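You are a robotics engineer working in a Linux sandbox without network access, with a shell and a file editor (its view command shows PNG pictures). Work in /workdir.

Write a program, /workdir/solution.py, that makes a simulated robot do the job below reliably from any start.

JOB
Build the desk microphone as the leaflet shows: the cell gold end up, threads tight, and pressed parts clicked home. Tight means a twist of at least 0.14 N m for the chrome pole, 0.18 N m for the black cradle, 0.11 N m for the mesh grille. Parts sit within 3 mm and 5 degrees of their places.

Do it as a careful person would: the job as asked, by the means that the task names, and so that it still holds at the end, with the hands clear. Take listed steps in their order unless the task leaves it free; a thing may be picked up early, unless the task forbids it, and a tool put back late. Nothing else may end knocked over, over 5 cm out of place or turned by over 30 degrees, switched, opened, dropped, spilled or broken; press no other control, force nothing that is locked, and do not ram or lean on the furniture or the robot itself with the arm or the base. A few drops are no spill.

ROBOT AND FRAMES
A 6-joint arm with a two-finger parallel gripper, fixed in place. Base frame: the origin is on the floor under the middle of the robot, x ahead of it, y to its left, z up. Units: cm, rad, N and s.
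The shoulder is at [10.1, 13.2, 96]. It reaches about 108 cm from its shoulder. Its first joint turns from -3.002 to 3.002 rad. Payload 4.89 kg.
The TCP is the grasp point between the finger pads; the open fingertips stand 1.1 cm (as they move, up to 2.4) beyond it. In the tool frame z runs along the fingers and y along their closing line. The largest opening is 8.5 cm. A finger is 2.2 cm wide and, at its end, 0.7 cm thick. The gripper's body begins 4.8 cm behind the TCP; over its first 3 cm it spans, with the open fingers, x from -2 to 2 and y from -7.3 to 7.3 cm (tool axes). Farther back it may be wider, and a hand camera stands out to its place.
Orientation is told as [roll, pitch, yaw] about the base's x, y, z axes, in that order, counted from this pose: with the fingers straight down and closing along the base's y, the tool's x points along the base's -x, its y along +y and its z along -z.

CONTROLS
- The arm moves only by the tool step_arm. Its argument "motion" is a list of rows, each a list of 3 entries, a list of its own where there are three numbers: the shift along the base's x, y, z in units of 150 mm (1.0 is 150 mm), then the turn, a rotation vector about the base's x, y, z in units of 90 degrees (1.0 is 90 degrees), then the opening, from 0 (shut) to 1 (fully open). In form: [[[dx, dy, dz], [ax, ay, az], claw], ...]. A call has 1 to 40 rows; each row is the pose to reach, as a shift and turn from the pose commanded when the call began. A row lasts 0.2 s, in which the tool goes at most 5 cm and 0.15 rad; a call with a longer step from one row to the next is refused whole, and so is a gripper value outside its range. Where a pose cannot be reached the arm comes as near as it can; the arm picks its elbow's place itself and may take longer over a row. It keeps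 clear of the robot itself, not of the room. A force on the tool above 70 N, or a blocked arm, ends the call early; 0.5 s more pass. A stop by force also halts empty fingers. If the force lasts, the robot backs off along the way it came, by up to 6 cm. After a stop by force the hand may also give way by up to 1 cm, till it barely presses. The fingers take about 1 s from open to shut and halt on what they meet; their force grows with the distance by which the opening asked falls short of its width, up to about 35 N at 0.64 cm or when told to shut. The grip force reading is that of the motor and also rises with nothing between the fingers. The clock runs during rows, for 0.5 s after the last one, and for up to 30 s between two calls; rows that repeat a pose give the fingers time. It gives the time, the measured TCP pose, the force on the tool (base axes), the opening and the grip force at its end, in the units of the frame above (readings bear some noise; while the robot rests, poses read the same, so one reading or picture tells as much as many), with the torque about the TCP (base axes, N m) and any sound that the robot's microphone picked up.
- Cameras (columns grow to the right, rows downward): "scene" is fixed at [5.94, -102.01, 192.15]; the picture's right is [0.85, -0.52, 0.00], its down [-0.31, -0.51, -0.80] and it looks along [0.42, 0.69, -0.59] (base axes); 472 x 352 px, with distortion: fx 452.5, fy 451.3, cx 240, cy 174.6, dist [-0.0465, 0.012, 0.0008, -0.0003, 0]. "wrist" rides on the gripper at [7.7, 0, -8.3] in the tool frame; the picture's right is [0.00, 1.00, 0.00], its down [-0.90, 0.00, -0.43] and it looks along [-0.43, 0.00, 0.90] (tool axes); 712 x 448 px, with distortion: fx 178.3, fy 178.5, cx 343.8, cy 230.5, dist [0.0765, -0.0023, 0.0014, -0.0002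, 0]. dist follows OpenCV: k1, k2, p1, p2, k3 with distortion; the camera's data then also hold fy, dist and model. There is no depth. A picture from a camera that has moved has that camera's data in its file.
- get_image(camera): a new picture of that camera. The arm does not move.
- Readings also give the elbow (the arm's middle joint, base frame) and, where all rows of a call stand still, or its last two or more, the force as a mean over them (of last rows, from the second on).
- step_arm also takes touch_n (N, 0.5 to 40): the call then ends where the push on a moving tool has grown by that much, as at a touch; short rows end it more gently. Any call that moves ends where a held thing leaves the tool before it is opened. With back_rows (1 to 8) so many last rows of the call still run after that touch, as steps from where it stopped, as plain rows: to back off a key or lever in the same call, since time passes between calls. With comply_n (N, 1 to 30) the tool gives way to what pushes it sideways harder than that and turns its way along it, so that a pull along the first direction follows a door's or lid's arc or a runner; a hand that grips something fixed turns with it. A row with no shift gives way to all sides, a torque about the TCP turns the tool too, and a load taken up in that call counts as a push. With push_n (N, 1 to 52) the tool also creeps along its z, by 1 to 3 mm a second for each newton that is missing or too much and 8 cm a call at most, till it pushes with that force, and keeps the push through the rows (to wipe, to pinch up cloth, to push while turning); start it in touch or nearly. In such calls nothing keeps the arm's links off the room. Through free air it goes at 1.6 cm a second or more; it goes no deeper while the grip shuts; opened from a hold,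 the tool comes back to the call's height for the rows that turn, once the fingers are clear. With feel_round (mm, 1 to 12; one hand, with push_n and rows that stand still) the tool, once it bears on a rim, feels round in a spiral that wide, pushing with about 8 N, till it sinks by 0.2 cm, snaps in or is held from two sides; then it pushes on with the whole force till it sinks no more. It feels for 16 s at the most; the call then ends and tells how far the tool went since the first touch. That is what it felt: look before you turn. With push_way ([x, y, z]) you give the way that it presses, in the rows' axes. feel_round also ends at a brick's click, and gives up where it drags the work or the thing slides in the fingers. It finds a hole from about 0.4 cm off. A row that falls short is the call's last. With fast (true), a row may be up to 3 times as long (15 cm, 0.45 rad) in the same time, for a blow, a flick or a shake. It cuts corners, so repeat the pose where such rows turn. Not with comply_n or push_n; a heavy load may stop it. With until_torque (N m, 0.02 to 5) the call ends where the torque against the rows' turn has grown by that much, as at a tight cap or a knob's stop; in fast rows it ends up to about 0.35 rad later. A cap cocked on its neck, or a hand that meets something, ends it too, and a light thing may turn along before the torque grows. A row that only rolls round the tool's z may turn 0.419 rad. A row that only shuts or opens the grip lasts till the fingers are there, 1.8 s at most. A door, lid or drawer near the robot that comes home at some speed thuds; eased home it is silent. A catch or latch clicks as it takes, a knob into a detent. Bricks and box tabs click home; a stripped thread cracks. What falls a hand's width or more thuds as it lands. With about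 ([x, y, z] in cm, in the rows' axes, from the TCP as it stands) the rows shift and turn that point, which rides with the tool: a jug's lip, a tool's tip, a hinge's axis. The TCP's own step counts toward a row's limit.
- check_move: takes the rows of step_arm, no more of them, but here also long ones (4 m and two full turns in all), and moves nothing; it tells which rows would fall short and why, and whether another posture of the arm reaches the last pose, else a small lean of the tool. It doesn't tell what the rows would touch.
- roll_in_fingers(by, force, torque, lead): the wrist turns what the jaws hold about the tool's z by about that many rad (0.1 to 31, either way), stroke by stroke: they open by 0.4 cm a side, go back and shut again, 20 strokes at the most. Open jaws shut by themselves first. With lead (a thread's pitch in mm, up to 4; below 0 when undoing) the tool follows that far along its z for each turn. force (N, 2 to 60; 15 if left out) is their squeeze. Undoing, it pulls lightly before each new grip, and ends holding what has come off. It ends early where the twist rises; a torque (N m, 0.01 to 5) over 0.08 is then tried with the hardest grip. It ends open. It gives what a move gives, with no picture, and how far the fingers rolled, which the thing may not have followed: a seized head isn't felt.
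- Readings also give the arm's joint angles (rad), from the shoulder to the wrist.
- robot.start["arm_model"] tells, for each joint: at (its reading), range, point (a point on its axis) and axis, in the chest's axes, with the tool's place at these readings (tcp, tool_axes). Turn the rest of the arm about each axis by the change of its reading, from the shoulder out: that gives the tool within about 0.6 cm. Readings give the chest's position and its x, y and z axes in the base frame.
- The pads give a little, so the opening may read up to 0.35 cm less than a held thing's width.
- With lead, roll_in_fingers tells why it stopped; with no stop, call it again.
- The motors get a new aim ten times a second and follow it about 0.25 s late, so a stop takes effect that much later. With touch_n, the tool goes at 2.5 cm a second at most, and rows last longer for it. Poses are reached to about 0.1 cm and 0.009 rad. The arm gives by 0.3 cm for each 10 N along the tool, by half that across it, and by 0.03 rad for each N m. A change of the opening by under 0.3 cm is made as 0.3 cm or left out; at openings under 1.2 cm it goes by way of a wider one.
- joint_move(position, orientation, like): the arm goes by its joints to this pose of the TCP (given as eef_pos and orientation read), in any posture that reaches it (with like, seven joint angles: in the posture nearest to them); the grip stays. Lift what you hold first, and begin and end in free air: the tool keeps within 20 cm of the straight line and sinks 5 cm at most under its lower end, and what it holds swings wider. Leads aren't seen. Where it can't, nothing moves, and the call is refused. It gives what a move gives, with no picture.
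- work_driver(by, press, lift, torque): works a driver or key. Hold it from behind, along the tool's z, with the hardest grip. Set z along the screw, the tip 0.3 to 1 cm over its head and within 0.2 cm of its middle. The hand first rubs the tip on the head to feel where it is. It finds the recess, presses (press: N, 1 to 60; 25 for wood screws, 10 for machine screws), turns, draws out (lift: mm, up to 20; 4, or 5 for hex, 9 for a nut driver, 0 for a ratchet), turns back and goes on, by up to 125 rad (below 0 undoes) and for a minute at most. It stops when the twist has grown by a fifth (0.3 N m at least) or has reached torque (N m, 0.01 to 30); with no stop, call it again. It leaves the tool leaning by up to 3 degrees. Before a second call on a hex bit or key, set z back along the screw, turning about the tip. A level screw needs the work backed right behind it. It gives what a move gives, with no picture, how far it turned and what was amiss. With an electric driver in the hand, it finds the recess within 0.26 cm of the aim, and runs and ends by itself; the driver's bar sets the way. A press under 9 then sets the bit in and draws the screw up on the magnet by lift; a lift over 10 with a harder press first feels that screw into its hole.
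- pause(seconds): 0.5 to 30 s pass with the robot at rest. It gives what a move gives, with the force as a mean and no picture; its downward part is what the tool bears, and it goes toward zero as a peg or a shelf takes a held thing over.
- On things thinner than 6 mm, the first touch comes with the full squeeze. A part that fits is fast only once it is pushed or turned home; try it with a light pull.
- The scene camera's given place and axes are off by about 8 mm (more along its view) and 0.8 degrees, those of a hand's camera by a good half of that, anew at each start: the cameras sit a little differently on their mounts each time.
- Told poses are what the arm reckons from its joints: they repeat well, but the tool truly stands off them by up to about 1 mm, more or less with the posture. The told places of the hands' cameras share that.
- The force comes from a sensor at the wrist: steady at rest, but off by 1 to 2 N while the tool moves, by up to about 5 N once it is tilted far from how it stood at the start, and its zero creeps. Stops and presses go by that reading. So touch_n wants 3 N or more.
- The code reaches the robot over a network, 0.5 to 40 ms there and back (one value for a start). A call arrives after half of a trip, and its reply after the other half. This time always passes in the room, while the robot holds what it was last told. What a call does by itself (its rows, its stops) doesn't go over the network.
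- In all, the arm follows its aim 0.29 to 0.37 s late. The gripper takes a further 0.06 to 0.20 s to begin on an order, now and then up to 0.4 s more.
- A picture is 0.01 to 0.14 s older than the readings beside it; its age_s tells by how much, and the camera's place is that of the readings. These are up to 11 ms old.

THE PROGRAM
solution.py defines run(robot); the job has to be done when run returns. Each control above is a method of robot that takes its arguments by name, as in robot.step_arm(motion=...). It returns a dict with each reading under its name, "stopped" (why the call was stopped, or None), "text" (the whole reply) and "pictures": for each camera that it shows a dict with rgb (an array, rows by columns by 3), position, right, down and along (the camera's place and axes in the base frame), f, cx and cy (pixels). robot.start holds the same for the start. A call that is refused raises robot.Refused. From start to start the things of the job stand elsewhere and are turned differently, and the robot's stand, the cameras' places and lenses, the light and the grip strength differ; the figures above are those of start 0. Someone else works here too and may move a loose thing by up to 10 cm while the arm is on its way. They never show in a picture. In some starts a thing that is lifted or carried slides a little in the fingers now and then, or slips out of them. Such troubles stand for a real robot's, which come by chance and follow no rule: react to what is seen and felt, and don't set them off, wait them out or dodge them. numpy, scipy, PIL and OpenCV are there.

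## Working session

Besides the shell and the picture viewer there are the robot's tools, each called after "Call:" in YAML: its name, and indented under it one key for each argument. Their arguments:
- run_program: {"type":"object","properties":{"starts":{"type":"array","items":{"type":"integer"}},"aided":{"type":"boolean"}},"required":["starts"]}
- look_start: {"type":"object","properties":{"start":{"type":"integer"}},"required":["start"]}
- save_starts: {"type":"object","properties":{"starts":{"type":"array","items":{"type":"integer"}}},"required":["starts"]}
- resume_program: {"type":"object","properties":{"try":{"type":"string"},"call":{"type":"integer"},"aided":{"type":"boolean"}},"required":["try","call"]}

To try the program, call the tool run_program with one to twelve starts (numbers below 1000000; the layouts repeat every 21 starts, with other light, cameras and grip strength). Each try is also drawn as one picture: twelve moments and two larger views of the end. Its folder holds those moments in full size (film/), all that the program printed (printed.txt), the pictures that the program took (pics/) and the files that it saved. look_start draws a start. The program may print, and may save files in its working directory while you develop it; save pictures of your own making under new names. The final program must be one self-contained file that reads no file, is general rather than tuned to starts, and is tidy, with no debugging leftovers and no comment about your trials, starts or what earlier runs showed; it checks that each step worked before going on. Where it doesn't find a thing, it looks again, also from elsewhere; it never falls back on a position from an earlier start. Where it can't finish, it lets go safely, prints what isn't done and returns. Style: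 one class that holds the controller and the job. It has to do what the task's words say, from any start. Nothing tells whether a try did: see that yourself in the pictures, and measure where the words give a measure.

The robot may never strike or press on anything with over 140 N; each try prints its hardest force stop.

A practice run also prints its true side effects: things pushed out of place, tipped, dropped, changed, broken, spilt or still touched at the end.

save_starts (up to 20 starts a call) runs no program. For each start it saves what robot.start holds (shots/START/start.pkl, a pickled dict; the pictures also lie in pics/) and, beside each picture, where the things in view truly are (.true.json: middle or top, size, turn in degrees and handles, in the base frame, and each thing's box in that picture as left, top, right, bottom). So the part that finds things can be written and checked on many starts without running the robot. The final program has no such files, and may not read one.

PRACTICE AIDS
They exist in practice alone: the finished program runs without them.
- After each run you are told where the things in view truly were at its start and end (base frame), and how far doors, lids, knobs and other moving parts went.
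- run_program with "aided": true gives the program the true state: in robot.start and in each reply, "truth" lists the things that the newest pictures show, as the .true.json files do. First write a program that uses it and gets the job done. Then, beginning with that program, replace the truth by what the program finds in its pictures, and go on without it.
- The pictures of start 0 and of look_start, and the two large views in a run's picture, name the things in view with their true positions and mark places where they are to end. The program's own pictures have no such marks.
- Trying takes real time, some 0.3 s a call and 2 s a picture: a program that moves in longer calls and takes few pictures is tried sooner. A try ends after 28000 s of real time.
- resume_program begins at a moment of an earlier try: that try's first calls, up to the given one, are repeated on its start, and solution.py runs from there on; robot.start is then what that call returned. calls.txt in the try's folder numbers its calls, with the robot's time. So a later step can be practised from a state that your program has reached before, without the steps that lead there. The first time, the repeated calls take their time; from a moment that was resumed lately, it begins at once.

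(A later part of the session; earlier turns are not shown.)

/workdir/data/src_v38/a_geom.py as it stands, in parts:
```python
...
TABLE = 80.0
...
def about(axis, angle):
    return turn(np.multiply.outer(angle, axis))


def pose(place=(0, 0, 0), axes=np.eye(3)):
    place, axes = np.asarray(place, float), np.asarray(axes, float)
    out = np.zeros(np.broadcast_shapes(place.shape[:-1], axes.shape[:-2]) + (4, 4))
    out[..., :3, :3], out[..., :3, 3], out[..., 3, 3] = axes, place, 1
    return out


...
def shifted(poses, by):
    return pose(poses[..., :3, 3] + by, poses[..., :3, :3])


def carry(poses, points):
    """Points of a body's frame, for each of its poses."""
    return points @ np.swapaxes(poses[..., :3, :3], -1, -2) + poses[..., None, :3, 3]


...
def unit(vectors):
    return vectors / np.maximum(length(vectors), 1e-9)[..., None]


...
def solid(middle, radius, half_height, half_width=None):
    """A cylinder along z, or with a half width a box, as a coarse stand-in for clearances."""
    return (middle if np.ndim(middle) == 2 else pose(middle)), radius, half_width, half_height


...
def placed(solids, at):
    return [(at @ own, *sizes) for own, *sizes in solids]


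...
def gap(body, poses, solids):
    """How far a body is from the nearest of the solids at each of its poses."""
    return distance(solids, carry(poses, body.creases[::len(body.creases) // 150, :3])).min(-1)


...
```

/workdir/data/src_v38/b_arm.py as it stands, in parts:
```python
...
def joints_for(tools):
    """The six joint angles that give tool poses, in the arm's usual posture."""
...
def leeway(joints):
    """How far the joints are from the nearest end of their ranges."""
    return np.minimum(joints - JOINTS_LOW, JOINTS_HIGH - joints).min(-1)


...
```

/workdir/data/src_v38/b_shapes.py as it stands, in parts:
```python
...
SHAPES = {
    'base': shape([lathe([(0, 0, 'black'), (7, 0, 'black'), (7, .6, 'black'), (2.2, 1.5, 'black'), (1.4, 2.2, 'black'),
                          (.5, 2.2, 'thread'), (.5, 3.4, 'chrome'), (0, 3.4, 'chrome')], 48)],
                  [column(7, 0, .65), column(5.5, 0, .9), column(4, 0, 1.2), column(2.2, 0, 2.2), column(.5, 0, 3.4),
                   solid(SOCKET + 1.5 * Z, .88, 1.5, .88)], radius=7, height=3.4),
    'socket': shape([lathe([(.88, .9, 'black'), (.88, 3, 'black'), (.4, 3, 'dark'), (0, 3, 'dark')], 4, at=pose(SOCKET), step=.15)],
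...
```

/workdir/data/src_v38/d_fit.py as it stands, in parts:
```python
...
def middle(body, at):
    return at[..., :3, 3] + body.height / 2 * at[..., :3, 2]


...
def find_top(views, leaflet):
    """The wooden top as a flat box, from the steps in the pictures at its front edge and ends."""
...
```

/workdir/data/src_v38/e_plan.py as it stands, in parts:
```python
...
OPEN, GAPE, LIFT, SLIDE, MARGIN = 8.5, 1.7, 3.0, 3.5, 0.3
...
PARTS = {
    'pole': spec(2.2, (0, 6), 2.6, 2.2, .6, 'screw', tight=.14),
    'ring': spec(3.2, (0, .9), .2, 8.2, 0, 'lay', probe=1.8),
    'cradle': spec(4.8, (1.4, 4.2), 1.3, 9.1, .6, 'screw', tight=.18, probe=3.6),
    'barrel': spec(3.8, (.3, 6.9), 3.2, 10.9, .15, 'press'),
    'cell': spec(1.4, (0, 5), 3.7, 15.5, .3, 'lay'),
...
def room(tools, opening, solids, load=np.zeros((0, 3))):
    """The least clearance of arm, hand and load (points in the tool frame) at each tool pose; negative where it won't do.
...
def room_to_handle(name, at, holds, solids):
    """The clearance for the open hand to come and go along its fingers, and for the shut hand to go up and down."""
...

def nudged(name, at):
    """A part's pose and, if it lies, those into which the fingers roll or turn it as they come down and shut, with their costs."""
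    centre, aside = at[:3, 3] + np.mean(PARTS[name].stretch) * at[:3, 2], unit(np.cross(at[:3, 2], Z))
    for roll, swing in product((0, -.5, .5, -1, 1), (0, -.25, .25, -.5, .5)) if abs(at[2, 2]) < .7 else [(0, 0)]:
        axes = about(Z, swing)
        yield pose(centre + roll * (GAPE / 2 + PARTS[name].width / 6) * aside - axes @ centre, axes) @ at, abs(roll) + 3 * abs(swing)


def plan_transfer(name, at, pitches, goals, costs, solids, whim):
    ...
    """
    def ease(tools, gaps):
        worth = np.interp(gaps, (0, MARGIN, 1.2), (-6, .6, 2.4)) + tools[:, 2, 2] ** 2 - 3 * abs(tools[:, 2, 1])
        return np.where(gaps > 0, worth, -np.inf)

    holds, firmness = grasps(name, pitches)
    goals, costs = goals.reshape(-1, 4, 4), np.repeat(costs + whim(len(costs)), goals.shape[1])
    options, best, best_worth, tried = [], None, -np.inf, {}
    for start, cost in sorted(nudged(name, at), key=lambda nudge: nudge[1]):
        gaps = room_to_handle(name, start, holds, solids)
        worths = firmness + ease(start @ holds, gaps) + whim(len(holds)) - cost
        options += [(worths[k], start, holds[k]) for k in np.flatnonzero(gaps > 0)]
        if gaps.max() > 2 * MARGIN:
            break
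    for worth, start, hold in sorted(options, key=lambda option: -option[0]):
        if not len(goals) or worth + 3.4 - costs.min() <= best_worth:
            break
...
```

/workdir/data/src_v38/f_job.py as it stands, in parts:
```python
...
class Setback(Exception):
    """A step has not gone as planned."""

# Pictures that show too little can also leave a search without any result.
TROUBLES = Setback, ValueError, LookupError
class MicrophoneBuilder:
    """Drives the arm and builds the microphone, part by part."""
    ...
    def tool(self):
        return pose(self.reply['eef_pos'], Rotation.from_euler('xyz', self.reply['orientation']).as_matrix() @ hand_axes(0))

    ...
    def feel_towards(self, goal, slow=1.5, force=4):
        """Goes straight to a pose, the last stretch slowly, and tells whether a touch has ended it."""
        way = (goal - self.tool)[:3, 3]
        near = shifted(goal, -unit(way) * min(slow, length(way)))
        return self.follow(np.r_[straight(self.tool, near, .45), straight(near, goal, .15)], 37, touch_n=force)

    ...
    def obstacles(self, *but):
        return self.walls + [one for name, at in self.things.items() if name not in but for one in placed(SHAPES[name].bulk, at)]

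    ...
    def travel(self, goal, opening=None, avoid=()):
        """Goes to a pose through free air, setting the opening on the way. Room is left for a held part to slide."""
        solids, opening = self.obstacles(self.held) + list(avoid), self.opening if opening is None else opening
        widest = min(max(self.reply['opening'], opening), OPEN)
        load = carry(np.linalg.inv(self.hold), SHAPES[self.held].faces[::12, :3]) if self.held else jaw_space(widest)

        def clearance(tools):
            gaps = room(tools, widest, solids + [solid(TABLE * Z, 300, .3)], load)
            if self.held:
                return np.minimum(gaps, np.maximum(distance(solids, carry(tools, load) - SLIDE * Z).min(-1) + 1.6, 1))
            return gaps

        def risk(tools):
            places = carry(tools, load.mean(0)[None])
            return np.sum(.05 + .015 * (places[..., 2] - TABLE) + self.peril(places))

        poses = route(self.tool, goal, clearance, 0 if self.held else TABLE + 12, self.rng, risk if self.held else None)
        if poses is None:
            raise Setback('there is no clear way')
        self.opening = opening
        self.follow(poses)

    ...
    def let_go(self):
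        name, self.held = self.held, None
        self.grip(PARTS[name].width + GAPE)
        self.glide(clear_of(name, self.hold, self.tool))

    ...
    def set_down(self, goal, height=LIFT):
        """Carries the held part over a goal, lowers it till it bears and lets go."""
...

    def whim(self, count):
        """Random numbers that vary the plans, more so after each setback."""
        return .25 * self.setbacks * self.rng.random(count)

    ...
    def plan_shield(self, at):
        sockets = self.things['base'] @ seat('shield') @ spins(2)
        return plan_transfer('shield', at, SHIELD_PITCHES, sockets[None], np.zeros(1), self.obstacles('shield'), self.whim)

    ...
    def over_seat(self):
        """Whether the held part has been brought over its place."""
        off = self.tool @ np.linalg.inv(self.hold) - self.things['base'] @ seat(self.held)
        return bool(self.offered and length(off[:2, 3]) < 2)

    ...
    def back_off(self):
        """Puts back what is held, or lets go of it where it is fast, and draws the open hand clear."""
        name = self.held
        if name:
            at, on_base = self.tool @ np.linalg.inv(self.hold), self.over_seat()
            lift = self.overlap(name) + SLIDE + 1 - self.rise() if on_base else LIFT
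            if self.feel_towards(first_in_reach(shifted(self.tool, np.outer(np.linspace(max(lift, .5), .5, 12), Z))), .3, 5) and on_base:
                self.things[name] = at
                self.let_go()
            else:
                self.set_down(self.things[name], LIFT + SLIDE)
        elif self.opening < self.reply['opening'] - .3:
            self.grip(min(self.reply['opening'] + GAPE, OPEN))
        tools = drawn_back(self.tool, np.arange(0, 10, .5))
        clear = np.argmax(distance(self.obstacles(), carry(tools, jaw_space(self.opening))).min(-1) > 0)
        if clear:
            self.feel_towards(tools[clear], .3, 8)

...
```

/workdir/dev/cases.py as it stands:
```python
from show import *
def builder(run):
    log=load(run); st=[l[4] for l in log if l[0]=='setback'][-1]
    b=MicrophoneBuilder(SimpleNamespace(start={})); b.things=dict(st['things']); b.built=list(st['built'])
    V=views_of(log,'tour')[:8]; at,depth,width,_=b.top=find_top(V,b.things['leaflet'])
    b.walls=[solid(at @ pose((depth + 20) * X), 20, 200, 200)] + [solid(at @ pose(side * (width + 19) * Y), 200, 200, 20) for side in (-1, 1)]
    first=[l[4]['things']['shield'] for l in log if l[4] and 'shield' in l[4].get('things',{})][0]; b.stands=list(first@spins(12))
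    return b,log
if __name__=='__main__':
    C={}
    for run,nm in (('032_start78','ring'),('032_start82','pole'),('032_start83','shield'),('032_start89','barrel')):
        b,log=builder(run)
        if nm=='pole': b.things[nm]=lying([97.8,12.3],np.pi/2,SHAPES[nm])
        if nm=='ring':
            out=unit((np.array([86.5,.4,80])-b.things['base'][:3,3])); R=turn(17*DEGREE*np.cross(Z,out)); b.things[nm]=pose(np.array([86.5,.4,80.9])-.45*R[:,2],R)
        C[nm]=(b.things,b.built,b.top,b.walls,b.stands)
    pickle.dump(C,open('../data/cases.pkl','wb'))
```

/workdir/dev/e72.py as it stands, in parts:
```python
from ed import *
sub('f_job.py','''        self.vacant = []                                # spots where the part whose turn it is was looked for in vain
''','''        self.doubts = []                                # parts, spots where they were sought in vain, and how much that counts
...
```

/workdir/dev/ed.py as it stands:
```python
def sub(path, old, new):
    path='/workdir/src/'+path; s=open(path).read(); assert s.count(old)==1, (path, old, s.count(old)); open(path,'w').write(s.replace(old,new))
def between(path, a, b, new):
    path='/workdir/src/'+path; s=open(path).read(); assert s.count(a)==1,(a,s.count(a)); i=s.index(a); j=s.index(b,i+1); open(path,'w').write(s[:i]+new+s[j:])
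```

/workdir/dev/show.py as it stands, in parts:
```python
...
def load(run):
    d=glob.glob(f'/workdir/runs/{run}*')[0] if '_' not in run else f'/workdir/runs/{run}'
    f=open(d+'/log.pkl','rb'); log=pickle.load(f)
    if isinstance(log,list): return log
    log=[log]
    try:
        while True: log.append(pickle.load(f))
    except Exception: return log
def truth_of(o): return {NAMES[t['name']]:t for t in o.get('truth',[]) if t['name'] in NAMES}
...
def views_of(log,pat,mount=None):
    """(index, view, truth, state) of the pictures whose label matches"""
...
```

```bash
cd /workdir/dev; cat ../runs/039_start159/printed.txt; OMP_NUM_THREADS=1 python show.py 039_start159 "shield|retire" | grep -v "FIT" | cut -c1-260 | tail -45
```

```text
capsule: the capsule does not go in
grille: the grille has slipped
shield: the shield has slipped
shield: the base is not where it was
shield: there is no clear way
shield: there is no clear way
shield: there is no clear way
shield: there is no clear way
shield: there is no clear way
shield: there is no clear way
while retiring: there is no clear way
while retiring: there is no clear way
while retiring: there is no clear way
Not done: shield.
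pics 154 cpu 249 MB 364
794 (shield)/examine/look_down/travel 9  t2167 [ 78.89   9.54 107.12] q6 1.66 F [-0.3, -0.5, 0.0] Tz -0.01 w 8.47 
796 ffer/fetch_shield/find_socket/study/travel 23  t2173 [ 75.6    5.41 109.84] q6 -0.56 F [-0.1, 0.0, -0.6] Tz 0.0 w 6.0 
797 ffer/fetch_shield/find_socket/study/travel 23  t2178 [81.74  1.98 98.95] q6 -2.46 F [-0.1, 0.5, -0.4] Tz 0.01 w 6.0 
798 ffer/fetch_shield/find_socket/study/travel 5  t2180 [83.07  2.13 94.35] q6 -2.47 F [-0.4, -0.1, -1.0] Tz -0.03 w 6.0 
800 ffer/fetch_shield/find_socket/study/travel 23  t2186 [ 71.62   6.68 105.65] q6 -0.81 F [0.2, -0.4, 0.0] Tz 0.06 w 6.0 
801 ffer/fetch_shield/find_socket/study/travel 15  t2189 [70.39  9.5  94.37] q6 -0.07 F [-0.3, 0.7, 1.1] Tz -0.02 w 6.0 
803 ffer/fetch_shield/find_socket/study/travel 23  t2195 [ 78.67  15.88 106.41] q6 1.66 F [0.9, -1.2, 0.7] Tz -0.09 w 6.0 
804 ffer/fetch_shield/find_socket/study/travel 12  t2198 [81.14 17.63 94.39] q6 2.13 F [1.1, -1.4, 1.0] Tz -0.17 w 6.0 
806 ffer/fetch_shield/find_socket/study/travel 23  t2208 [ 74.49  10.67 110.18] q6 0.58 F [0.1, -1.3, 0.7] Tz -0.1 w 6.0 
807 ffer/fetch_shield/find_socket/study/travel 23  t2214 [ 75.39   2.49 111.53] q6 -1.99 F [-0.2, 0.1, -1.2] Tz -0.03 w 6.0 
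808 ffer/fetch_shield/find_socket/study/travel 18  t2218 [82.02  0.77 88.31] q6 -2.49 F [0.6, 0.1, -0.9] Tz 0.03 w 6.0 
810 ffer/fetch_shield/find_socket/study/travel 12  t2221 [78.09  0.82 88.24] q6 -1.38 F [0.0, 1.2, -0.7] Tz -0.03 w 6.0 
812 ffer/fetch_shield/find_socket/study/travel 10  t2224 [76.2   3.15 88.32] q6 -0.43 F [0.6, 0.5, -0.3] Tz -0.01 w 6.0 
814 d)/offer/fetch_shield/inspect/study/travel 23  t2232 [87.47  6.06 90.34] q6 -2.16 F [-0.1, 1.1, -0.9] Tz 0.03 w 6.0 
815 d)/offer/fetch_shield/inspect/study/travel 4  t2233 [87.41  5.49 89.08] q6 -2.16 F [-0.3, 0.7, -0.8] Tz 0.0 w 6.0 
817 d)/offer/fetch_shield/inspect/study/travel 23  t2241 [ 87.41   8.9  106.01] q6 -1.23 F [0.0, -0.7, -0.4] Tz 0.0 w 6.0 
818 d)/offer/fetch_shield/inspect/study/travel 23  t2246 [ 84.52  18.35 106.75] q6 1.31 F [0.2, -0.7, 1.3] Tz -0.01 w 6.0 
819 d)/offer/fetch_shield/inspect/study/travel 13  t2249 [83.03 15.81 89.07] q6 1.18 F [1.0, -0.4, 1.9] Tz -0.07 w 6.0 
821 d)/offer/fetch_shield/inspect/study/travel 15  t2254 [87.35 16.35 89.02] q6 2.10 F [1.0, -1.3, 1.4] Tz -0.16 w 6.0 
823 d)/offer/fetch_shield/take/approach/travel 23  t2272 [88.95  8.46 99.44] q6 0.37 F [0.9, -1.2, 1.5] Tz -0.12 w 3.27 
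824 d)/offer/fetch_shield/take/approach/travel 22  t2277 [86.84  5.29 85.94] q6 -0.97 F [1.0, -1.4, 1.5] Tz -0.18 w 3.27 
826 er/fetch_shield/take/close_on/settle/glide 4  t2278 [86.74  5.1  85.5 ] q6 -0.98 F [1.1, -1.5, 1.3] Tz -0.19 w 3.27 
827 er/fetch_shield/take/close_on/feel_towards 12 touch_n=4 t2282 [86.25  4.03 83.62] q6 -0.99 F [0.1, -1.1, 3.4] Tz -0.15 w 3.31 
828 eld)/offer/fetch_shield/take/close_on/grip 1  t2283 [86.17  4.01 83.53] q6 -0.99 F [-0.4, -1.3, 1.0] Tz 0.01 w 1.75 
829 (shield)/offer/fetch_shield/take/glide 6  t2285 [86.17  3.99 86.52] q6 -0.99 F [-1.2, -2.0, 0.6] Tz 0.04 w 1.63 
830 (shield)/offer/travel 20  t2290 [80.6   2.18 90.56] q6 -2.52 F [-0.1, 1.6, -2.3] Tz 0.03 w 1.52 
831 (shield)/offer/confirm SETBACK ('the base is not where it was',)
832 (shield)/back_off/feel_towards 8 touch_n=5 t2293 [80.55  2.22 91.9 ] q6 -2.53 F [0.0, 1.7, -2.6] Tz 0.01 w 1.52 
832 (shield)/back_off/set_down/travel SETBACK ('there is no clear way',)
833 (shield)/back_off/feel_towards 6 touch_n=5 t2294 [80.6   2.23 92.4 ] q6 -2.53 F [0.0, 1.3, -1.9] Tz 0.02 w 1.52 
833 (shield)/back_off/set_down/travel SETBACK ('there is no clear way',)
834 (shield)/back_off/feel_towards 6 touch_n=5 t2296 [80.6   2.21 92.92] q6 -2.53 F [0.2, 0.7, -2.5] Tz 0.01 w 1.52 
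834 (shield)/back_off/set_down/travel SETBACK ('there is no clear way',)
835 (shield)/back_off/feel_towards 6 touch_n=5 t2298 [80.57  2.21 93.42] q6 -2.53 F [-0.2, 1.8, -2.7] Tz 0.0 w 1.52 
835 (shield)/back_off/set_down/travel SETBACK ('there is no clear way',)
836 (shield)/back_off/feel_towards 6 touch_n=5 t2300 [80.59  2.22 93.94] q6 -2.53 F [0.1, 1.3, -3.1] Tz 0.04 w 1.52 
836 (shield)/back_off/set_down/travel SETBACK ('there is no clear way',)
837 (shield)/back_off/feel_towards 6 touch_n=5 t2302 [80.58  2.22 94.43] q6 -2.53 F [0.0, 1.5, -2.6] Tz 0.03 w 1.52 
837 (shield)/back_off/set_down/travel SETBACK ('there is no clear way',)
838 retire/back_off/feel_towards 6 touch_n=5 t2304 [80.51  2.26 94.89] q6 -2.53 F [0.0, 1.7, -2.4] Tz 0.03 w 1.52 
838 retire/back_off/set_down/travel SETBACK ('there is no clear way',)
839 retire/back_off/feel_towards 6 touch_n=5 t2306 [80.54  2.24 95.4 ] q6 -2.53 F [0.3, 1.2, -2.1] Tz 0.05 w 1.52 
839 retire/back_off/set_down/travel SETBACK ('there is no clear way',)
840 retire/back_off/feel_towards 6 touch_n=5 t2308 [80.53  2.25 95.92] q6 -2.53 F [-0.1, 1.7, -2.6] Tz 0.02 w 1.52 
840 retire/back_off/set_down/travel SETBACK ('there is no clear way',)
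```

```bash
cd /workdir/dev; cat > t70.py <<'EOF'
from show import *
log=load('039_start159'); k=0
for n,kw,o,w,st in log:
    if n in('get_image','step_arm'): k+=1
    if n=='get_image' and k>800:
        T=truth_of(o)
        print(k,'/'.join(w)[-40:],[(nm,np.round(T[nm]['centre'],1).tolist(),T[nm].get('tilt')) for nm in('base','shield','grille') if nm in T])
    if n=='step_arm' and k in(829,830): 
        S=st; print(k,o['text'])
    if n=='step_arm' and k==832: S2=st; R=o
b=MicrophoneBuilder.__new__(MicrophoneBuilder)
print({n:np.round(a[:3,3],1) for n,a in S2['things'].items()})
at=S2['things']['shield']; print(np.round(at,2)); print(np.round(S2['hold'],2))
sol=[one for name,a in S2['things'].items() if name!='shield' for one in placed(SHAPES[name].bulk,a)]
load_=carry(np.linalg.inv(S2['hold']),SHAPES['shield'].faces[::12,:3])
for h in np.arange(0,9,.5):
    t=shifted(at@S2['hold'],h*Z)[None]
    print(h,room(t,1.6,sol+[solid(TABLE*Z,300,.3)],load_),room(t,1.6,sol),leeway(joints_for(t)))
EOF
OMP_NUM_THREADS=1 python t70.py
```

```text
802 ffer/fetch_shield/find_socket/study/look [('base', [78.9, 9.7, 81.7], 0), ('shield', [85.8, 11.1, 81.1], 94), ('grille', [78.9, 9.7, 100.6], 0)]
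805 ffer/fetch_shield/find_socket/study/look [('base', [78.9, 9.7, 81.7], 0), ('shield', [85.8, 11.1, 81.1], 94), ('grille', [78.9, 9.7, 100.6], 0)]
809 ffer/fetch_shield/find_socket/study/look [('base', [78.9, 9.7, 81.7], 0), ('shield', [85.8, 11.1, 81.1], 94), ('grille', [78.9, 9.7, 100.6], 0)]
811 ffer/fetch_shield/find_socket/study/look [('base', [78.9, 9.7, 81.7], 0), ('shield', [85.8, 11.1, 81.1], 94), ('grille', [78.9, 9.7, 100.6], 0)]
813 ffer/fetch_shield/find_socket/study/look [('base', [78.9, 9.7, 81.7], 0), ('shield', [85.8, 11.1, 81.1], 94), ('grille', [78.9, 9.7, 100.6], 0)]
816 d)/offer/fetch_shield/inspect/study/look [('base', [78.9, 9.7, 81.7], 0), ('shield', [85.8, 11.1, 81.1], 94), ('grille', [78.9, 9.7, 100.6], 0)]
820 d)/offer/fetch_shield/inspect/study/look [('base', [78.9, 9.7, 81.7], 0), ('shield', [85.8, 11.1, 81.1], 94), ('grille', [78.9, 9.7, 100.6], 0)]
822 d)/offer/fetch_shield/inspect/study/look [('base', [78.9, 9.7, 81.7], 0), ('shield', [85.8, 11.1, 81.1], 94), ('grille', [78.9, 9.7, 100.6], 0)]
825 ld)/offer/fetch_shield/take/confirm/look [('base', [78.9, 9.7, 81.7], 0), ('shield', [85.8, 11.1, 81.1], 94), ('grille', [78.9, 9.7, 100.6], 0)]
829 time_s: 2285.1
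eef_pos: [86.17, 3.99, 86.52]
orientation: [0.016, 0.59, 1.106]
contact_force: [-1.2, -2.0, 0.6]
mean force: [0.26, -1.93, 0.58]
wrist_torque: [0.28, 0.04, 0.04]
opening: 1.63
grip_force: 36.1
joint angles: [0.028, 1.133, 0.0, 0.546, 1.358, 2.073, -0.99]
elbow: [44.5, 1.79, 114.01]
joints allow a turn about the tool's z of: [4.014, -1.92]
chest position: [0.01, 0.01, 96.0]
chest axes: [[1.0, 0.0, 0.0], [0.0, 1.0, 0.0], [0.0, 0.0, 1.0]]
830 time_s: 2290.0
eef_pos: [80.6, 2.18, 90.56]
orientation: [-0.009, -1.036, 1.799]
contact_force: [-0.1, 1.6, -2.3]
mean force: [-0.14, 1.92, -1.99]
wrist_torque: [-0.08, 0.06, 0.03]
opening: 1.52
grip_force: 35.8
joint angles: [-0.391, 0.969, 0.0, 0.867, 1.065, 0.787, -2.519]
elbow: [38.59, -12.7, 120.09]
joints allow a turn about the tool's z of: [5.585, -0.524]
chest position: [0.01, 0.01, 96.0]
chest axes: [[1.0, 0.0, 0.0], [0.0, 1.0, 0.0], [0.0, 0.0, 1.0]]
831 assemble(shield)/offer/confirm/look [('base', [76.4, 8.9, 81.7], 0), ('shield', [78.7, 12.0, 91.3], 71), ('grille', [76.4, 8.9, 100.6], 0)]
{'leaflet': array([99.8, 12.8, 80. ]), 'base': array([78.9,  9.5, 80. ]), 'fern': array([93.9, 54.3, 80. ]), 'books': array([ 87.6, -44.6,  80. ]), 'cradle': array([78.9,  9.5, 89.1]), 'capsule': array([78.9,  9.5, 98.7]), 'ring': array([78.9,  9.5, 88.2]), 'pen pot': array([ 99.9, -15.3,  80. ]), 'block': array([ 74. , -17.7,  80. ]), 'barrel': array([78.9,  9.5, 90.9]), 'cell': array([78.9,  9.5, 95.5]), 'pole': array([78.9,  9.5, 82.2]), 'grille': array([78.9,  9.5, 97.8]), 'shield': array([84.1, -0. , 81.8])}
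[[-0.04 -0.89  0.46 84.07]
 [-0.05  0.46  0.89 -0.02]
 [-1.    0.01 -0.06 81.79]
 [ 0.    0.    0.    1.  ]]
[[-0.5  -0.    0.86 -2.01]
 [-0.01  1.   -0.   -0.  ]
 [-0.86 -0.01 -0.5   4.43]
 [ 0.    0.    0.    1.  ]]
0.0 [-5.41] [-0.01] [0.42]
0.5 [-5.18] [0.3] [0.42]
1.0 [-4.96] [0.27] [0.42]
1.5 [-4.73] [0.27] [0.42]
2.0 [-4.51] [0.27] [0.42]
2.5 [-4.28] [0.27] [0.42]
3.0 [-4.06] [0.27] [0.42]
3.5 [-3.83] [0.27] [0.42]
4.0 [-3.6] [0.28] [0.41]
4.5 [-3.38] [0.45] [0.41]
5.0 [-3.15] [0.74] [0.4]
5.5 [-2.93] [0.77] [0.39]
6.0 [-2.7] [0.77] [0.38]
6.5 [-2.48] [0.77] [0.36]
7.0 [-2.25] [0.77] [0.35]
7.5 [-2.03] [0.73] [0.34]
8.0 [-1.8] [0.56] [0.33]
8.5 [-1.57] [0.52] [0.32]
```

```bash
cd /workdir; grep -n "def gap" -A6 src/*.py; cat dev/t51.py; cat dev/ed.py; sed -n 1,60p dev/mock.py
```

```text
src/a_geom.py:143:def gap(body, poses, solids):
src/a_geom.py-144-    """How far a body is from the nearest of the solids at each of its poses."""
src/a_geom.py-145-    return distance(solids, carry(poses, body.creases[::len(body.creases) // 150, :3])).min(-1)
src/a_geom.py-146-
src/a_geom.py-147-
src/a_geom.py-148-def column(radius, low, high, x=0.0):
src/a_geom.py-149-    return solid((x, 0, (low + high) / 2), radius, (high - low) / 2)
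from show import *
C=pickle.load(open('../data/cases.pkl','rb'))
for key in sys.argv[1:] or C:
    nm=key.rstrip('0123456789'); b=MicrophoneBuilder(SimpleNamespace(start={})); b.things,b.built,b.top,b.walls,b.stands=C[key]; b.stands=b.stands[:1] and list(b.stands[0]@spins(8))
    for sb in (1,2,4):
        b.setbacks=sb; t=time.time(); S=shrunk(b.obstacles(nm), np.clip(.15 * (sb - 1), 0, .45)); p=b.plan_standing(nm,S); k='stand'
        if not p and nm!='ring': p=b.plan_laying(nm,S); k='lay'
        if not p: p=b.plan_moving(nm,S); k='move'
        print(key,sb,p and (k,'nudge',middle(SHAPES[nm],p[0])-middle(SHAPES[nm],b.things[nm]),'%.0f deg'%(length(rotation_between(p[0],b.things[nm]))[0]/DEGREE),p[2][:3,3],'pitch %.0f'%(np.arccos(-p[1][2,2])/DEGREE),'gap',room_to_handle(nm,p[0],p[1][None],b.obstacles(nm))),'%.0fs'%(time.time()-t),flush=True)
        if p: break
def sub(path, old, new):
    path='/workdir/src/'+path; s=open(path).read(); assert s.count(old)==1, (path, old, s.count(old)); open(path,'w').write(s.replace(old,new))
def between(path, a, b, new):
    path='/workdir/src/'+path; s=open(path).read(); assert s.count(a)==1,(a,s.count(a)); i=s.index(a); j=s.index(b,i+1); open(path,'w').write(s[:i]+new+s[j:])
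"""mock.py layouts seeds : kinematic run of the whole job on (perturbed) true layouts"""
import dv
from dv import *
W=poses()
def fake_fit(views,body,at,*a,**k): return SimpleNamespace(at=at,score=1,area=999,colour=2,lines=.5,quality=6)
dv.fit=fake_fit
class Mock(MicrophoneBuilder):
    carry=risk=0
    def put_tool(self,t):
        self.reply.update(eef_pos=t[:3,3].copy(),orientation=Rotation.from_matrix(t[:3,:3]@hand_axes(0).T).as_euler('xyz'))
    def move(self,poses,still=3,**o):
        P=np.array([self.tool,*poses]); self.rows+=len(P)+still; self.calls+=1
        if leeway(joints_for(P)).min()<-.03: self.notes.append('RANGE %s %s'%(sys._getframe(2).f_code.co_name+'/'+sys._getframe(3).f_code.co_name,np.round(joints_for(P)[leeway(joints_for(P)).argmin()],2)))
        if self.held:
            c=carry(P@np.linalg.inv(self.hold),np.array([[0,0,SHAPES[self.held].height/2]])); self.carry+=len(P); self.risk+=self.peril(c).sum()
        self.put_tool(P[-1]); self.reply['opening']=max(self.opening,PARTS[self.name].width if sys._getframe(2).f_code.co_name in('close_on','tighten') or self.held else 0); return False
    def feel_towards(self,goal,slow=1.5,force=4):
        c=sys._getframe(1).f_code.co_name; up={'set_down':1,'gauge':.6,'offer':.7*(slow>1)}.get(c,0)
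        self.move([shifted(goal,up*Z)]); return up>0
    def look(self,*a): return None
    def take_stock(self,*a): pass
    def make_out(self,name,views): return self.things[name]
    def engage(self,*a): self.clicked=True; return True
    def snug(self,*a): return True
    def screw(self,name,angle): self.notes+=['stroke %s %.1f'%(name,angle)]*(angle<3); return True
    def find_socket(self):
        base=self.things['base']; self.study(base[:3,3]+2*Z,15); self.study(carry(base,SOCKET+2.5*Z[None])[0],7)
    def assemble(self,name): self.name=name; super().assemble(name)
    def set_down(self,goal,*a): self.notes+=['lay '+self.name]*(not upright(goal)); super().set_down(goal,*a)
def world(s,seed):
    rng=np.random.default_rng(seed*100+s); P,T=survey(s); A=dict(W[s]); top=table_frame(T)@pose((-10.7,-15,0))
    if seed:
        G=pose(A['base'][:3,3])@pose([*rng.uniform([-4,-5],[min(4,89.5-A['base'][0,3]),5]),0],about(Z,rng.uniform(-.06,.06)))@pose(-A['base'][:3,3])
        A={n:G@a for n,a in A.items()}; top=G@top; A['base']=A['base']@pose(0*Z,about(Z,rng.uniform(0,7)))
        for n in list(PARTS)[:-1]:
            for k in range(200):
                c=middle(SHAPES[n],A[n])*[1,1,0]; far=rng.random()<.15
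                a=pose(c+about(Z,rng.uniform(0,7))@X*(rng.uniform(5,10) if far else rng.uniform(0,2)))@pose(0*Z,about(Z,rng.uniform(0,7)))@pose(-c)@A[n]
                S=[o for m,b in A.items() if m!=n for o in placed(SHAPES[m].bulk,b)]; pts=carry(a,SHAPES[n].faces[::9,:3])
                if distance(S,pts).min()>2 and distance([solid(top,18,50,67)],pts).max()<0: A[n]=a; break
    return A,top
def trial(s,seed):
    class R: start=dict(eef_pos=np.array([58.8,-2.5,111.6]),orientation=np.zeros(3),opening=8.5,contact_force=[0,0,0],wrist_torque=[0,0,0])
    b=Mock(R); b.things,at=world(s,seed); b.notes=[]; b.rows=b.calls=0; depth,width=20.7,69; b.top=solid(at,depth,0,width)
    b.walls=[solid(at @ pose((depth + 20) * X), 20, 200, 200)] + [solid(at @ pose(side * (width + 19) * Y), 200, 200, 20) for side in (-1, 1)]
    dv.print=lambda t:b.notes.append(t) if 'is built' not in t else None
    t0=time.time(); b.build(); return b,time.time()-t0
if __name__=='__main__':
    for seed in eval(sys.argv[2]):
        for s in eval(sys.argv[1]):
            b,t=trial(s,seed); sys.stdout.write('%d/%d %.0fs rows %d carry %d peril %.2f %s\n'%(s,seed,t,b.rows,b.carry,b.risk/max(b.carry,1),'; '.join(dict.fromkeys(b.notes)))); sys.stdout.flush()
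```

```bash
cd /workdir/dev; OMP_NUM_THREADS=1 timeout 280 python t51.py > /tmp/before.txt 2>&1; cat > e1.py <<'EOF'
from ed import *
sub('e_plan.py','''def nudged(name, at):
    """A part's pose and, if it lies, those into which the fingers roll or turn it as they come down and shut, with their costs."""
    centre, aside = at[:3, 3] + np.mean(PARTS[name].stretch) * at[:3, 2], unit(np.cross(at[:3, 2], Z))
    for roll, swing in product((0, -.5, .5, -1, 1), (0, -.25, .25, -.5, .5)) if abs(at[2, 2]) < .7 else [(0, 0)]:
        axes = about(Z, swing)
        yield pose(centre + roll * (GAPE / 2 + PARTS[name].width / 6) * aside - axes @ centre, axes) @ at, abs(roll) + 3 * abs(swing)
''','''def nudged(name, at, solids):
    """A part's pose and, if it lies, those into which the fingers can roll or turn it as they come down and shut, with their costs."""
    centre, aside = at[:3, 3] + np.mean(PARTS[name].stretch) * at[:3, 2], unit(np.cross(at[:3, 2], Z))
    for roll, swing in product((0, -.5, .5, -1, 1), (0, -.25, .25, -.5, .5)) if abs(at[2, 2]) < .7 else [(0, 0)]:
        axes = about(Z, swing)
        moved = pose(centre + roll * (GAPE / 2 + PARTS[name].width / 6) * aside - axes @ centre, axes) @ at
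        if gap(SHAPES[name], moved, solids) > min(gap(SHAPES[name], at, solids), 0) - .3:
            yield moved, abs(roll) + 3 * abs(swing)
''')
sub('e_plan.py','sorted(nudged(name, at), key','sorted(nudged(name, at, solids), key')
sub('f_job.py','''# Pictures that show too little''','''class NoWay(Setback):
    """The hand cannot get to a pose from where it is."""


# Pictures that show too little''')
sub('f_job.py',"raise Setback('there is no clear way')","raise NoWay('there is no clear way')")
sub('f_job.py','''            else:
                self.set_down(self.things[name], LIFT + SLIDE)
''','''            else:
                self.put_back()
''')
sub('f_job.py','''    def whim(self, count):''','''    def put_back(self):
        """Sets the held part down where it came from or, if there is no way there, on what is under it."""
        try:
            self.set_down(self.things[self.held], LIFT + SLIDE)
        except NoWay:
            self.feel_towards(shifted(self.tool, (TABLE + 2 - self.tool[2, 3]) * Z))
            self.things[self.held], self.offered = self.tool @ np.linalg.inv(self.hold), self.over_seat()
            self.let_go()

    def whim(self, count):''')
EOF
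python e1.py; cd ..; ./mk.sh dev; cd dev; OMP_NUM_THREADS=1 timeout 280 python t51.py > /tmp/after.txt 2>&1; cat /tmp/before.txt; echo; cat /tmp/after.txt
```

```text
1687 solution.py
ring 1 ('stand', 'nudge', array([0., 0., 0.]), '0 deg', array([ 80.37, -10.46,  80.  ]), 'pitch 0', 'gap', array([0.27])) 4s
pole 1 ('stand', 'nudge', array([-0.46, -0.12,  0.  ]), '29 deg', array([91.  , -2.09, 80.  ]), 'pitch 65', 'gap', array([0.16])) 2s
shield 1 ('stand', 'nudge', array([ 0.26, -0.5 ,  0.  ]), '0 deg', array([78.66, -5.83, 80.8 ]), 'pitch 66', 'gap', array([0.29])) 85s
barrel 1 ('lay', 'nudge', array([-0.07, -1.31,  0.  ]), '14 deg', array([92.06, -8.32, 81.88]), 'pitch 120', 'gap', array([0.38])) 4s
barrel2 1 None 5s
barrel2 2 None 6s
barrel2 4 ('lay', 'nudge', array([-0.79, -1.04,  0.  ]), '14 deg', array([92.03, -0.5 , 81.88]), 'pitch 135', 'gap', array([-0.24])) 4s
shield2 1 ('stand', 'nudge', array([-1.1 , -0.21,  0.  ]), '0 deg', array([ 82.97, -17.1 ,  80.8 ]), 'pitch 60', 'gap', array([0.36])) 48s
capsule3 1 ('move', 'nudge', array([0., 0., 0.]), '0 deg', array([83.96, 40.63, 82.99]), 'pitch 180', 'gap', array([1.16])) 3s
barrel3 1 None 6s
barrel3 2 None 6s
barrel3 4 None 6s

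ring 1 ('stand', 'nudge', array([0., 0., 0.]), '0 deg', array([ 80.37, -10.46,  80.  ]), 'pitch 0', 'gap', array([0.27])) 3s
pole 1 ('stand', 'nudge', array([-0.46, -0.12,  0.  ]), '29 deg', array([91.  , -2.09, 80.  ]), 'pitch 65', 'gap', array([0.16])) 1s
shield 1 ('stand', 'nudge', array([ 0.26, -0.5 ,  0.  ]), '0 deg', array([78.66, -5.83, 80.8 ]), 'pitch 66', 'gap', array([0.29])) 70s
barrel 1 ('lay', 'nudge', array([-0.07, -1.31,  0.  ]), '14 deg', array([92.06, -8.32, 81.88]), 'pitch 120', 'gap', array([0.38])) 2s
barrel2 1 None 3s
barrel2 2 None 4s
barrel2 4 ('lay', 'nudge', array([-0.79, -1.04,  0.  ]), '14 deg', array([90.03, -0.51, 81.88]), 'pitch 135', 'gap', array([-0.24])) 3s
shield2 1 ('stand', 'nudge', array([-1.1 , -0.21,  0.  ]), '0 deg', array([ 82.97, -17.1 ,  80.8 ]), 'pitch 60', 'gap', array([0.36])) 44s
capsule3 1 ('move', 'nudge', array([0., 0., 0.]), '0 deg', array([83.96, 40.63, 82.99]), 'pitch 180', 'gap', array([1.16])) 3s
barrel3 1 None 4s
barrel3 2 None 4s
barrel3 4 None 5s
```

```bash
cd /workdir/dev; cat > e2.py <<'EOF'
from ed import *
sub('f_job.py','''class NoWay(Setback):
    """The hand cannot get to a pose from where it is."""


''','')
sub('f_job.py',"raise NoWay('there is no clear way')","raise Setback('there is no clear way')")
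between('f_job.py','    def put_back(self):','    def whim(self','''    def put_back(self):
        """Sets the held part down where it came from or, if the hand cannot start on that way, on what is under it."""
        before = self.reply
        try:
            self.set_down(self.things[self.held], LIFT + SLIDE)
        except Setback:
            if self.reply is not before:
                raise
            self.feel_towards(shifted(self.tool, (TABLE + 2 - self.tool[2, 3]) * Z))
            self.things[self.held], self.offered = self.tool @ np.linalg.inv(self.hold), self.over_seat()
            self.let_go()

''')
EOF
python e2.py; cd ..; ./mk.sh dev; cd dev; cat > t71.py <<'EOF'
from show import *
log=load('039_start159'); k=0
for n,kw,o,w,st in log:
    if n in('get_image','step_arm'): k+=1
    if n=='get_image' and k==825: T=truth_of(o); print(T['shield'])
    if n=='step_arm' and k==823: S=st
C=pickle.load(open('../data/cases.pkl','rb'))
b=MicrophoneBuilder(SimpleNamespace(start={})); b.things=S['things']; b.built=S['built']; b.setbacks=1
print(np.round(b.things['shield'],2), middle(SHAPES['shield'],b.things['shield']))
t=time.time(); p=b.plan_shield(b.things['shield']); print(time.time()-t)
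if p: print([np.round(x,2) for x in p], room_to_handle('shield',p[0],p[1][None],b.obstacles('shield')))
EOF
OMP_NUM_THREADS=1 python t71.py; cat ../src/a_geom.py | sed -n 1,156p
```

```text
1686 solution.py
{'name': 'pop shield', 'centre': [85.8, 11.1, 81.1], 'size': [1.6, 8.0, 22.7], 'yaw': 77.0, 'tilt': 94, 'foot_top_z': [79.5, 82.8]}
[[-0.01 -1.   -0.02 86.03]
 [-0.06 -0.02  1.   -0.32]
 [-1.    0.01 -0.06 81.79]
 [ 0.    0.    0.    1.  ]] [85.75 11.   81.09]
0.8396098613739014
"""Builds the desk microphone. Lengths are in cm, angles in rad, forces in N, twists in N m.

A pose is a 4 x 4 matrix in the base frame. A part's own frame has its origin in the middle of the
part's foot and z along its axis, pointing up in the finished microphone.
"""
from functools import lru_cache
from itertools import compress, product
from types import SimpleNamespace

import cv2
import numpy as np
from scipy.optimize import least_squares
from scipy.spatial.transform import Rotation

X, Y, Z = np.eye(3)
TABLE = 80.0
DEGREE = np.pi / 180


# ---------------------------------------------------------------- poses

def turn(vector):
    """Rotation matrices of rotation vectors."""
    vector = np.asarray(vector, float)
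    return Rotation.from_rotvec(vector.reshape(-1, 3)).as_matrix().reshape(vector.shape + (3,))


def about(axis, angle):
    return turn(np.multiply.outer(angle, axis))


def pose(place=(0, 0, 0), axes=np.eye(3)):
    place, axes = np.asarray(place, float), np.asarray(axes, float)
    out = np.zeros(np.broadcast_shapes(place.shape[:-1], axes.shape[:-2]) + (4, 4))
    out[..., :3, :3], out[..., :3, 3], out[..., 3, 3] = axes, place, 1
    return out


def spins(count):
    return pose(0 * Z, about(Z, np.arange(count) * 2 * np.pi / count))


def shifted(poses, by):
    return pose(poses[..., :3, 3] + by, poses[..., :3, :3])


def carry(poses, points):
    """Points of a body's frame, for each of its poses."""
    return points @ np.swapaxes(poses[..., :3, :3], -1, -2) + poses[..., None, :3, 3]


def length(vectors):
    return np.sqrt(np.einsum('...i,...i->...', vectors, vectors))


def unit(vectors):
    return vectors / np.maximum(length(vectors), 1e-9)[..., None]


def heading(vector):
    return np.arctan2(vector[..., 1], vector[..., 0])


def hand_axes(yaw, pitch=0.0):
    """Tool axes with the fingers down, pitched away from the camera's side and then yawed."""
    return about(Z, yaw) @ about(Y, -np.asarray(pitch)) @ np.diag([-1.0, 1.0, -1.0])


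# ---------------------------------------------------------------- shapes

def lathe(profile, sides=24, stretch=(1, 1), at=np.eye(4), step=0.4):
    """Samples of the faces and creases of a turned shape, or with four sides of a box.

    The profile lists (radius, height, finish of the band up to the next entry) from the middle of
    the foot round to the middle of the top.
    """
    angle = (np.arange(sides + 1) + 0.5) * 2 * np.pi / sides
    rim = np.stack([np.cos(angle) * stretch[0], np.sin(angle) * stretch[1], 0 * angle], 1)
    rim *= np.sqrt(2) if sides == 4 else 1
    rings = carry(at, np.array([rim * max(r, 1e-3) + Z * z for r, z, _ in profile]))
    normals = unit(np.cross(rings[1:, 1:] - rings[:-1, :-1], rings[1:, :-1] - rings[:-1, 1:]))
    faces, creases = [], []

    def spread(size):
        count = int(np.ceil(size / step))
        return (np.arange(count)[:, None] + 0.5) / count

    def crease(a, b, normal, other, sharp):
        along = spread(length(b - a))
        creases.extend([*point, *unit(b - a), *normal, *other, length(b - a) / len(along), sharp]
                       for point in a + along * (b - a))

    for i, j in product(range(len(profile) - 1), range(sides)):
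        a, b, c, d = rings[i, j], rings[i, j + 1], rings[i + 1, j], rings[i + 1, j + 1]
        normal, finish = normals[i, j], profile[i][2]
        rows = spread(length(c + d - a - b) / 2)
        for left, right in zip(a + rows * (c - a), b + rows * (d - b)):
            along = spread(length(right - left))
            area = length(np.cross(right - left, c - a)) / len(rows) / len(along)
            if finish != 'any':
                faces.extend([*point, *normal, area, FINISHES.index(finish)] for point in left + along * (right - left))
        crease(a, c, normal, normals[i, j - 1], normal @ normals[i, j - 1] < .5)
        if i:
            crease(a, b, normal, normals[i - 1, j], finish != profile[i - 1][2] and (finish != 'any' or length(normal - normals[i - 1, j]) > .1))
    return np.array(faces), np.array(creases)


def solid(middle, radius, half_height, half_width=None):
    """A cylinder along z, or with a half width a box, as a coarse stand-in for clearances."""
    return (middle if np.ndim(middle) == 2 else pose(middle)), radius, half_width, half_height


def distance(solids, points):
    """Signed distance of points from the nearest of the solids."""
    nearest = np.full(points.shape[:-1], 99.0)
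    for at, radius, half_width, half_height in solids:
        local = np.abs((points - at[:3, 3]) @ at[:3, :3])
        if half_width is None:
            gaps = np.hypot(local[..., 0], local[..., 1]) - radius, local[..., 2] - half_height
        else:
            gaps = local[..., 0] - radius, local[..., 1] - half_width, local[..., 2] - half_height
        outside = np.sqrt(sum(np.maximum(side, 0) ** 2 for side in gaps))
        nearest = np.minimum(nearest, outside + np.minimum(np.maximum.reduce(gaps), 0))
    return nearest


def edge_points(one):
    """Points round the foot and the top of a solid."""
    at, radius, half_width, half_height = one
    rim = about(Z, np.arange(32) * np.pi / 16) @ X
    rim = rim * radius if half_width is None else rim / abs(rim).max(1, keepdims=True) * [radius, half_width, 0]
    return carry(at, np.concatenate([rim + height * Z for height in np.linspace(-half_height, half_height, 5)]))


def placed(solids, at):
    return [(at @ own, *sizes) for own, *sizes in solids]


def shrunk(solids, by):
    return [(at, radius - by, half_width and half_width - by, half_height - by) for at, radius, half_width, half_height in solids]


def gap(body, poses, solids):
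    """How far a body is from the nearest of the solids at each of its poses."""
    return distance(solids, carry(poses, body.creases[::len(body.creases) // 150, :3])).min(-1)


def column(radius, low, high, x=0.0):
    return solid((x, 0, (low + high) / 2), radius, (high - low) / 2)


def shape(pieces, solids, radius, height, fringe=()):
    """A thing's model. Its fringe, such as leaves, hides little but has to be kept clear of."""
    faces, creases = (np.concatenate(part) for part in zip(*pieces))
    return SimpleNamespace(faces=faces, creases=creases, solids=solids, bulk=solids + list(fringe), radius=radius, height=height,
                           heart=np.average(faces[:, 2], weights=faces[:, 6]), finishes=np.unique(faces[:, 7]).astype(int))
```

```bash
cd /workdir/dev; grep -ln "cases.pkl" *.py; cat t50.py 2>/dev/null | head -30
```

```text
cases.py
cases2.py
cases3.py
t49.py
t51.py
t71.py
from bench import *
c,b,nm,V,t=case(glob.glob('../data/bench/*95_589*')[0]); body=SHAPES[nm]; at=pose(np.array(t['centre'])+1.5*Z,about(X,np.pi))
E_=[explained(v,b.things) for v in V]
for W in (V,E_): f=fit(W,body,at,on_top(.2,0),b.screens()); print('true %.0f area %.0f col %.2f lin %.2f'%(f.score,f.area,f.colour,f.lines))
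a,d,w,_=b.top; C=candidates(E_,nm,ground(spots_on(a,d,w-5,.6),b.things),b.obstacles()); near=length(middle(body,C)-t['centre'])<1; print(len(C),near.sum(),C[near,2,2].round())
for f in search(E_,body,C,b.screens(),24): print(middle(body,f.at),round(f.at[2,2]),'%.0f area %.0f col %.2f lin %.2f'%(f.score,f.area,f.colour,f.lines))
for v in V[:4]:
    pts,area,fin=faces_seen(v,body.faces,at); s=sample(v.colours,project(v,pts))
    print({FINISHES[k]:(round(area[fin==k].sum()),np.average(s[fin==k,:3],0,area[fin==k]+1e-9).round(2).tolist()) for k in set(fin)})
```

```bash
cd /workdir/dev; cat cases3.py; cat > cases4.py <<'EOF'
from show import *
C=pickle.load(open('../data/cases.pkl','rb'))
log=load('039_start159'); k=0; T={}
for n,kw,o,w,st in log:
    if n in('get_image','step_arm'): k+=1
    if n=='step_arm' and k==823: S=st
    if n=='step_arm' and 'fetch_shield' in w and 'first' not in T and 'shield' in st['things']: T['first']=st['things']['shield']
V=views_of(log,r'\(pole\)/survey/tour')[:8]
top=find_top(V,S['things']['leaflet']); at,depth,width,_=top
walls=[solid(at @ pose((depth + 20) * X), 20, 200, 200)] + [solid(at @ pose(side * (width + 19) * Y), 200, 200, 20) for side in (-1, 1)]
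C['shield4']=(S['things'],S['built'],top,walls,[T['first']])
pickle.dump(C,open('../data/cases.pkl','wb'))
EOF
OMP_NUM_THREADS=1 python cases4.py; OMP_NUM_THREADS=1 timeout 500 python t51.py shield4
```

```text
from cases import *
C=pickle.load(open('../data/cases.pkl','rb'))
b,log=builder('036_start131'); C['capsule3']=(b.things,b.built,b.top,b.walls,b.stands)
b,log=builder('036_start137'); C['barrel3']=(b.things,b.built,b.top,b.walls,b.stands); print(b.things['fern'][:3,3])
pickle.dump(C,open('../data/cases.pkl','wb'))
shield4 1 ('stand', 'nudge', array([-1.12, -0.03,  0.  ]), '0 deg', array([ 73.93, -23.06,  80.8 ]), 'pitch 72', 'gap', array([0.09])) 80s
```

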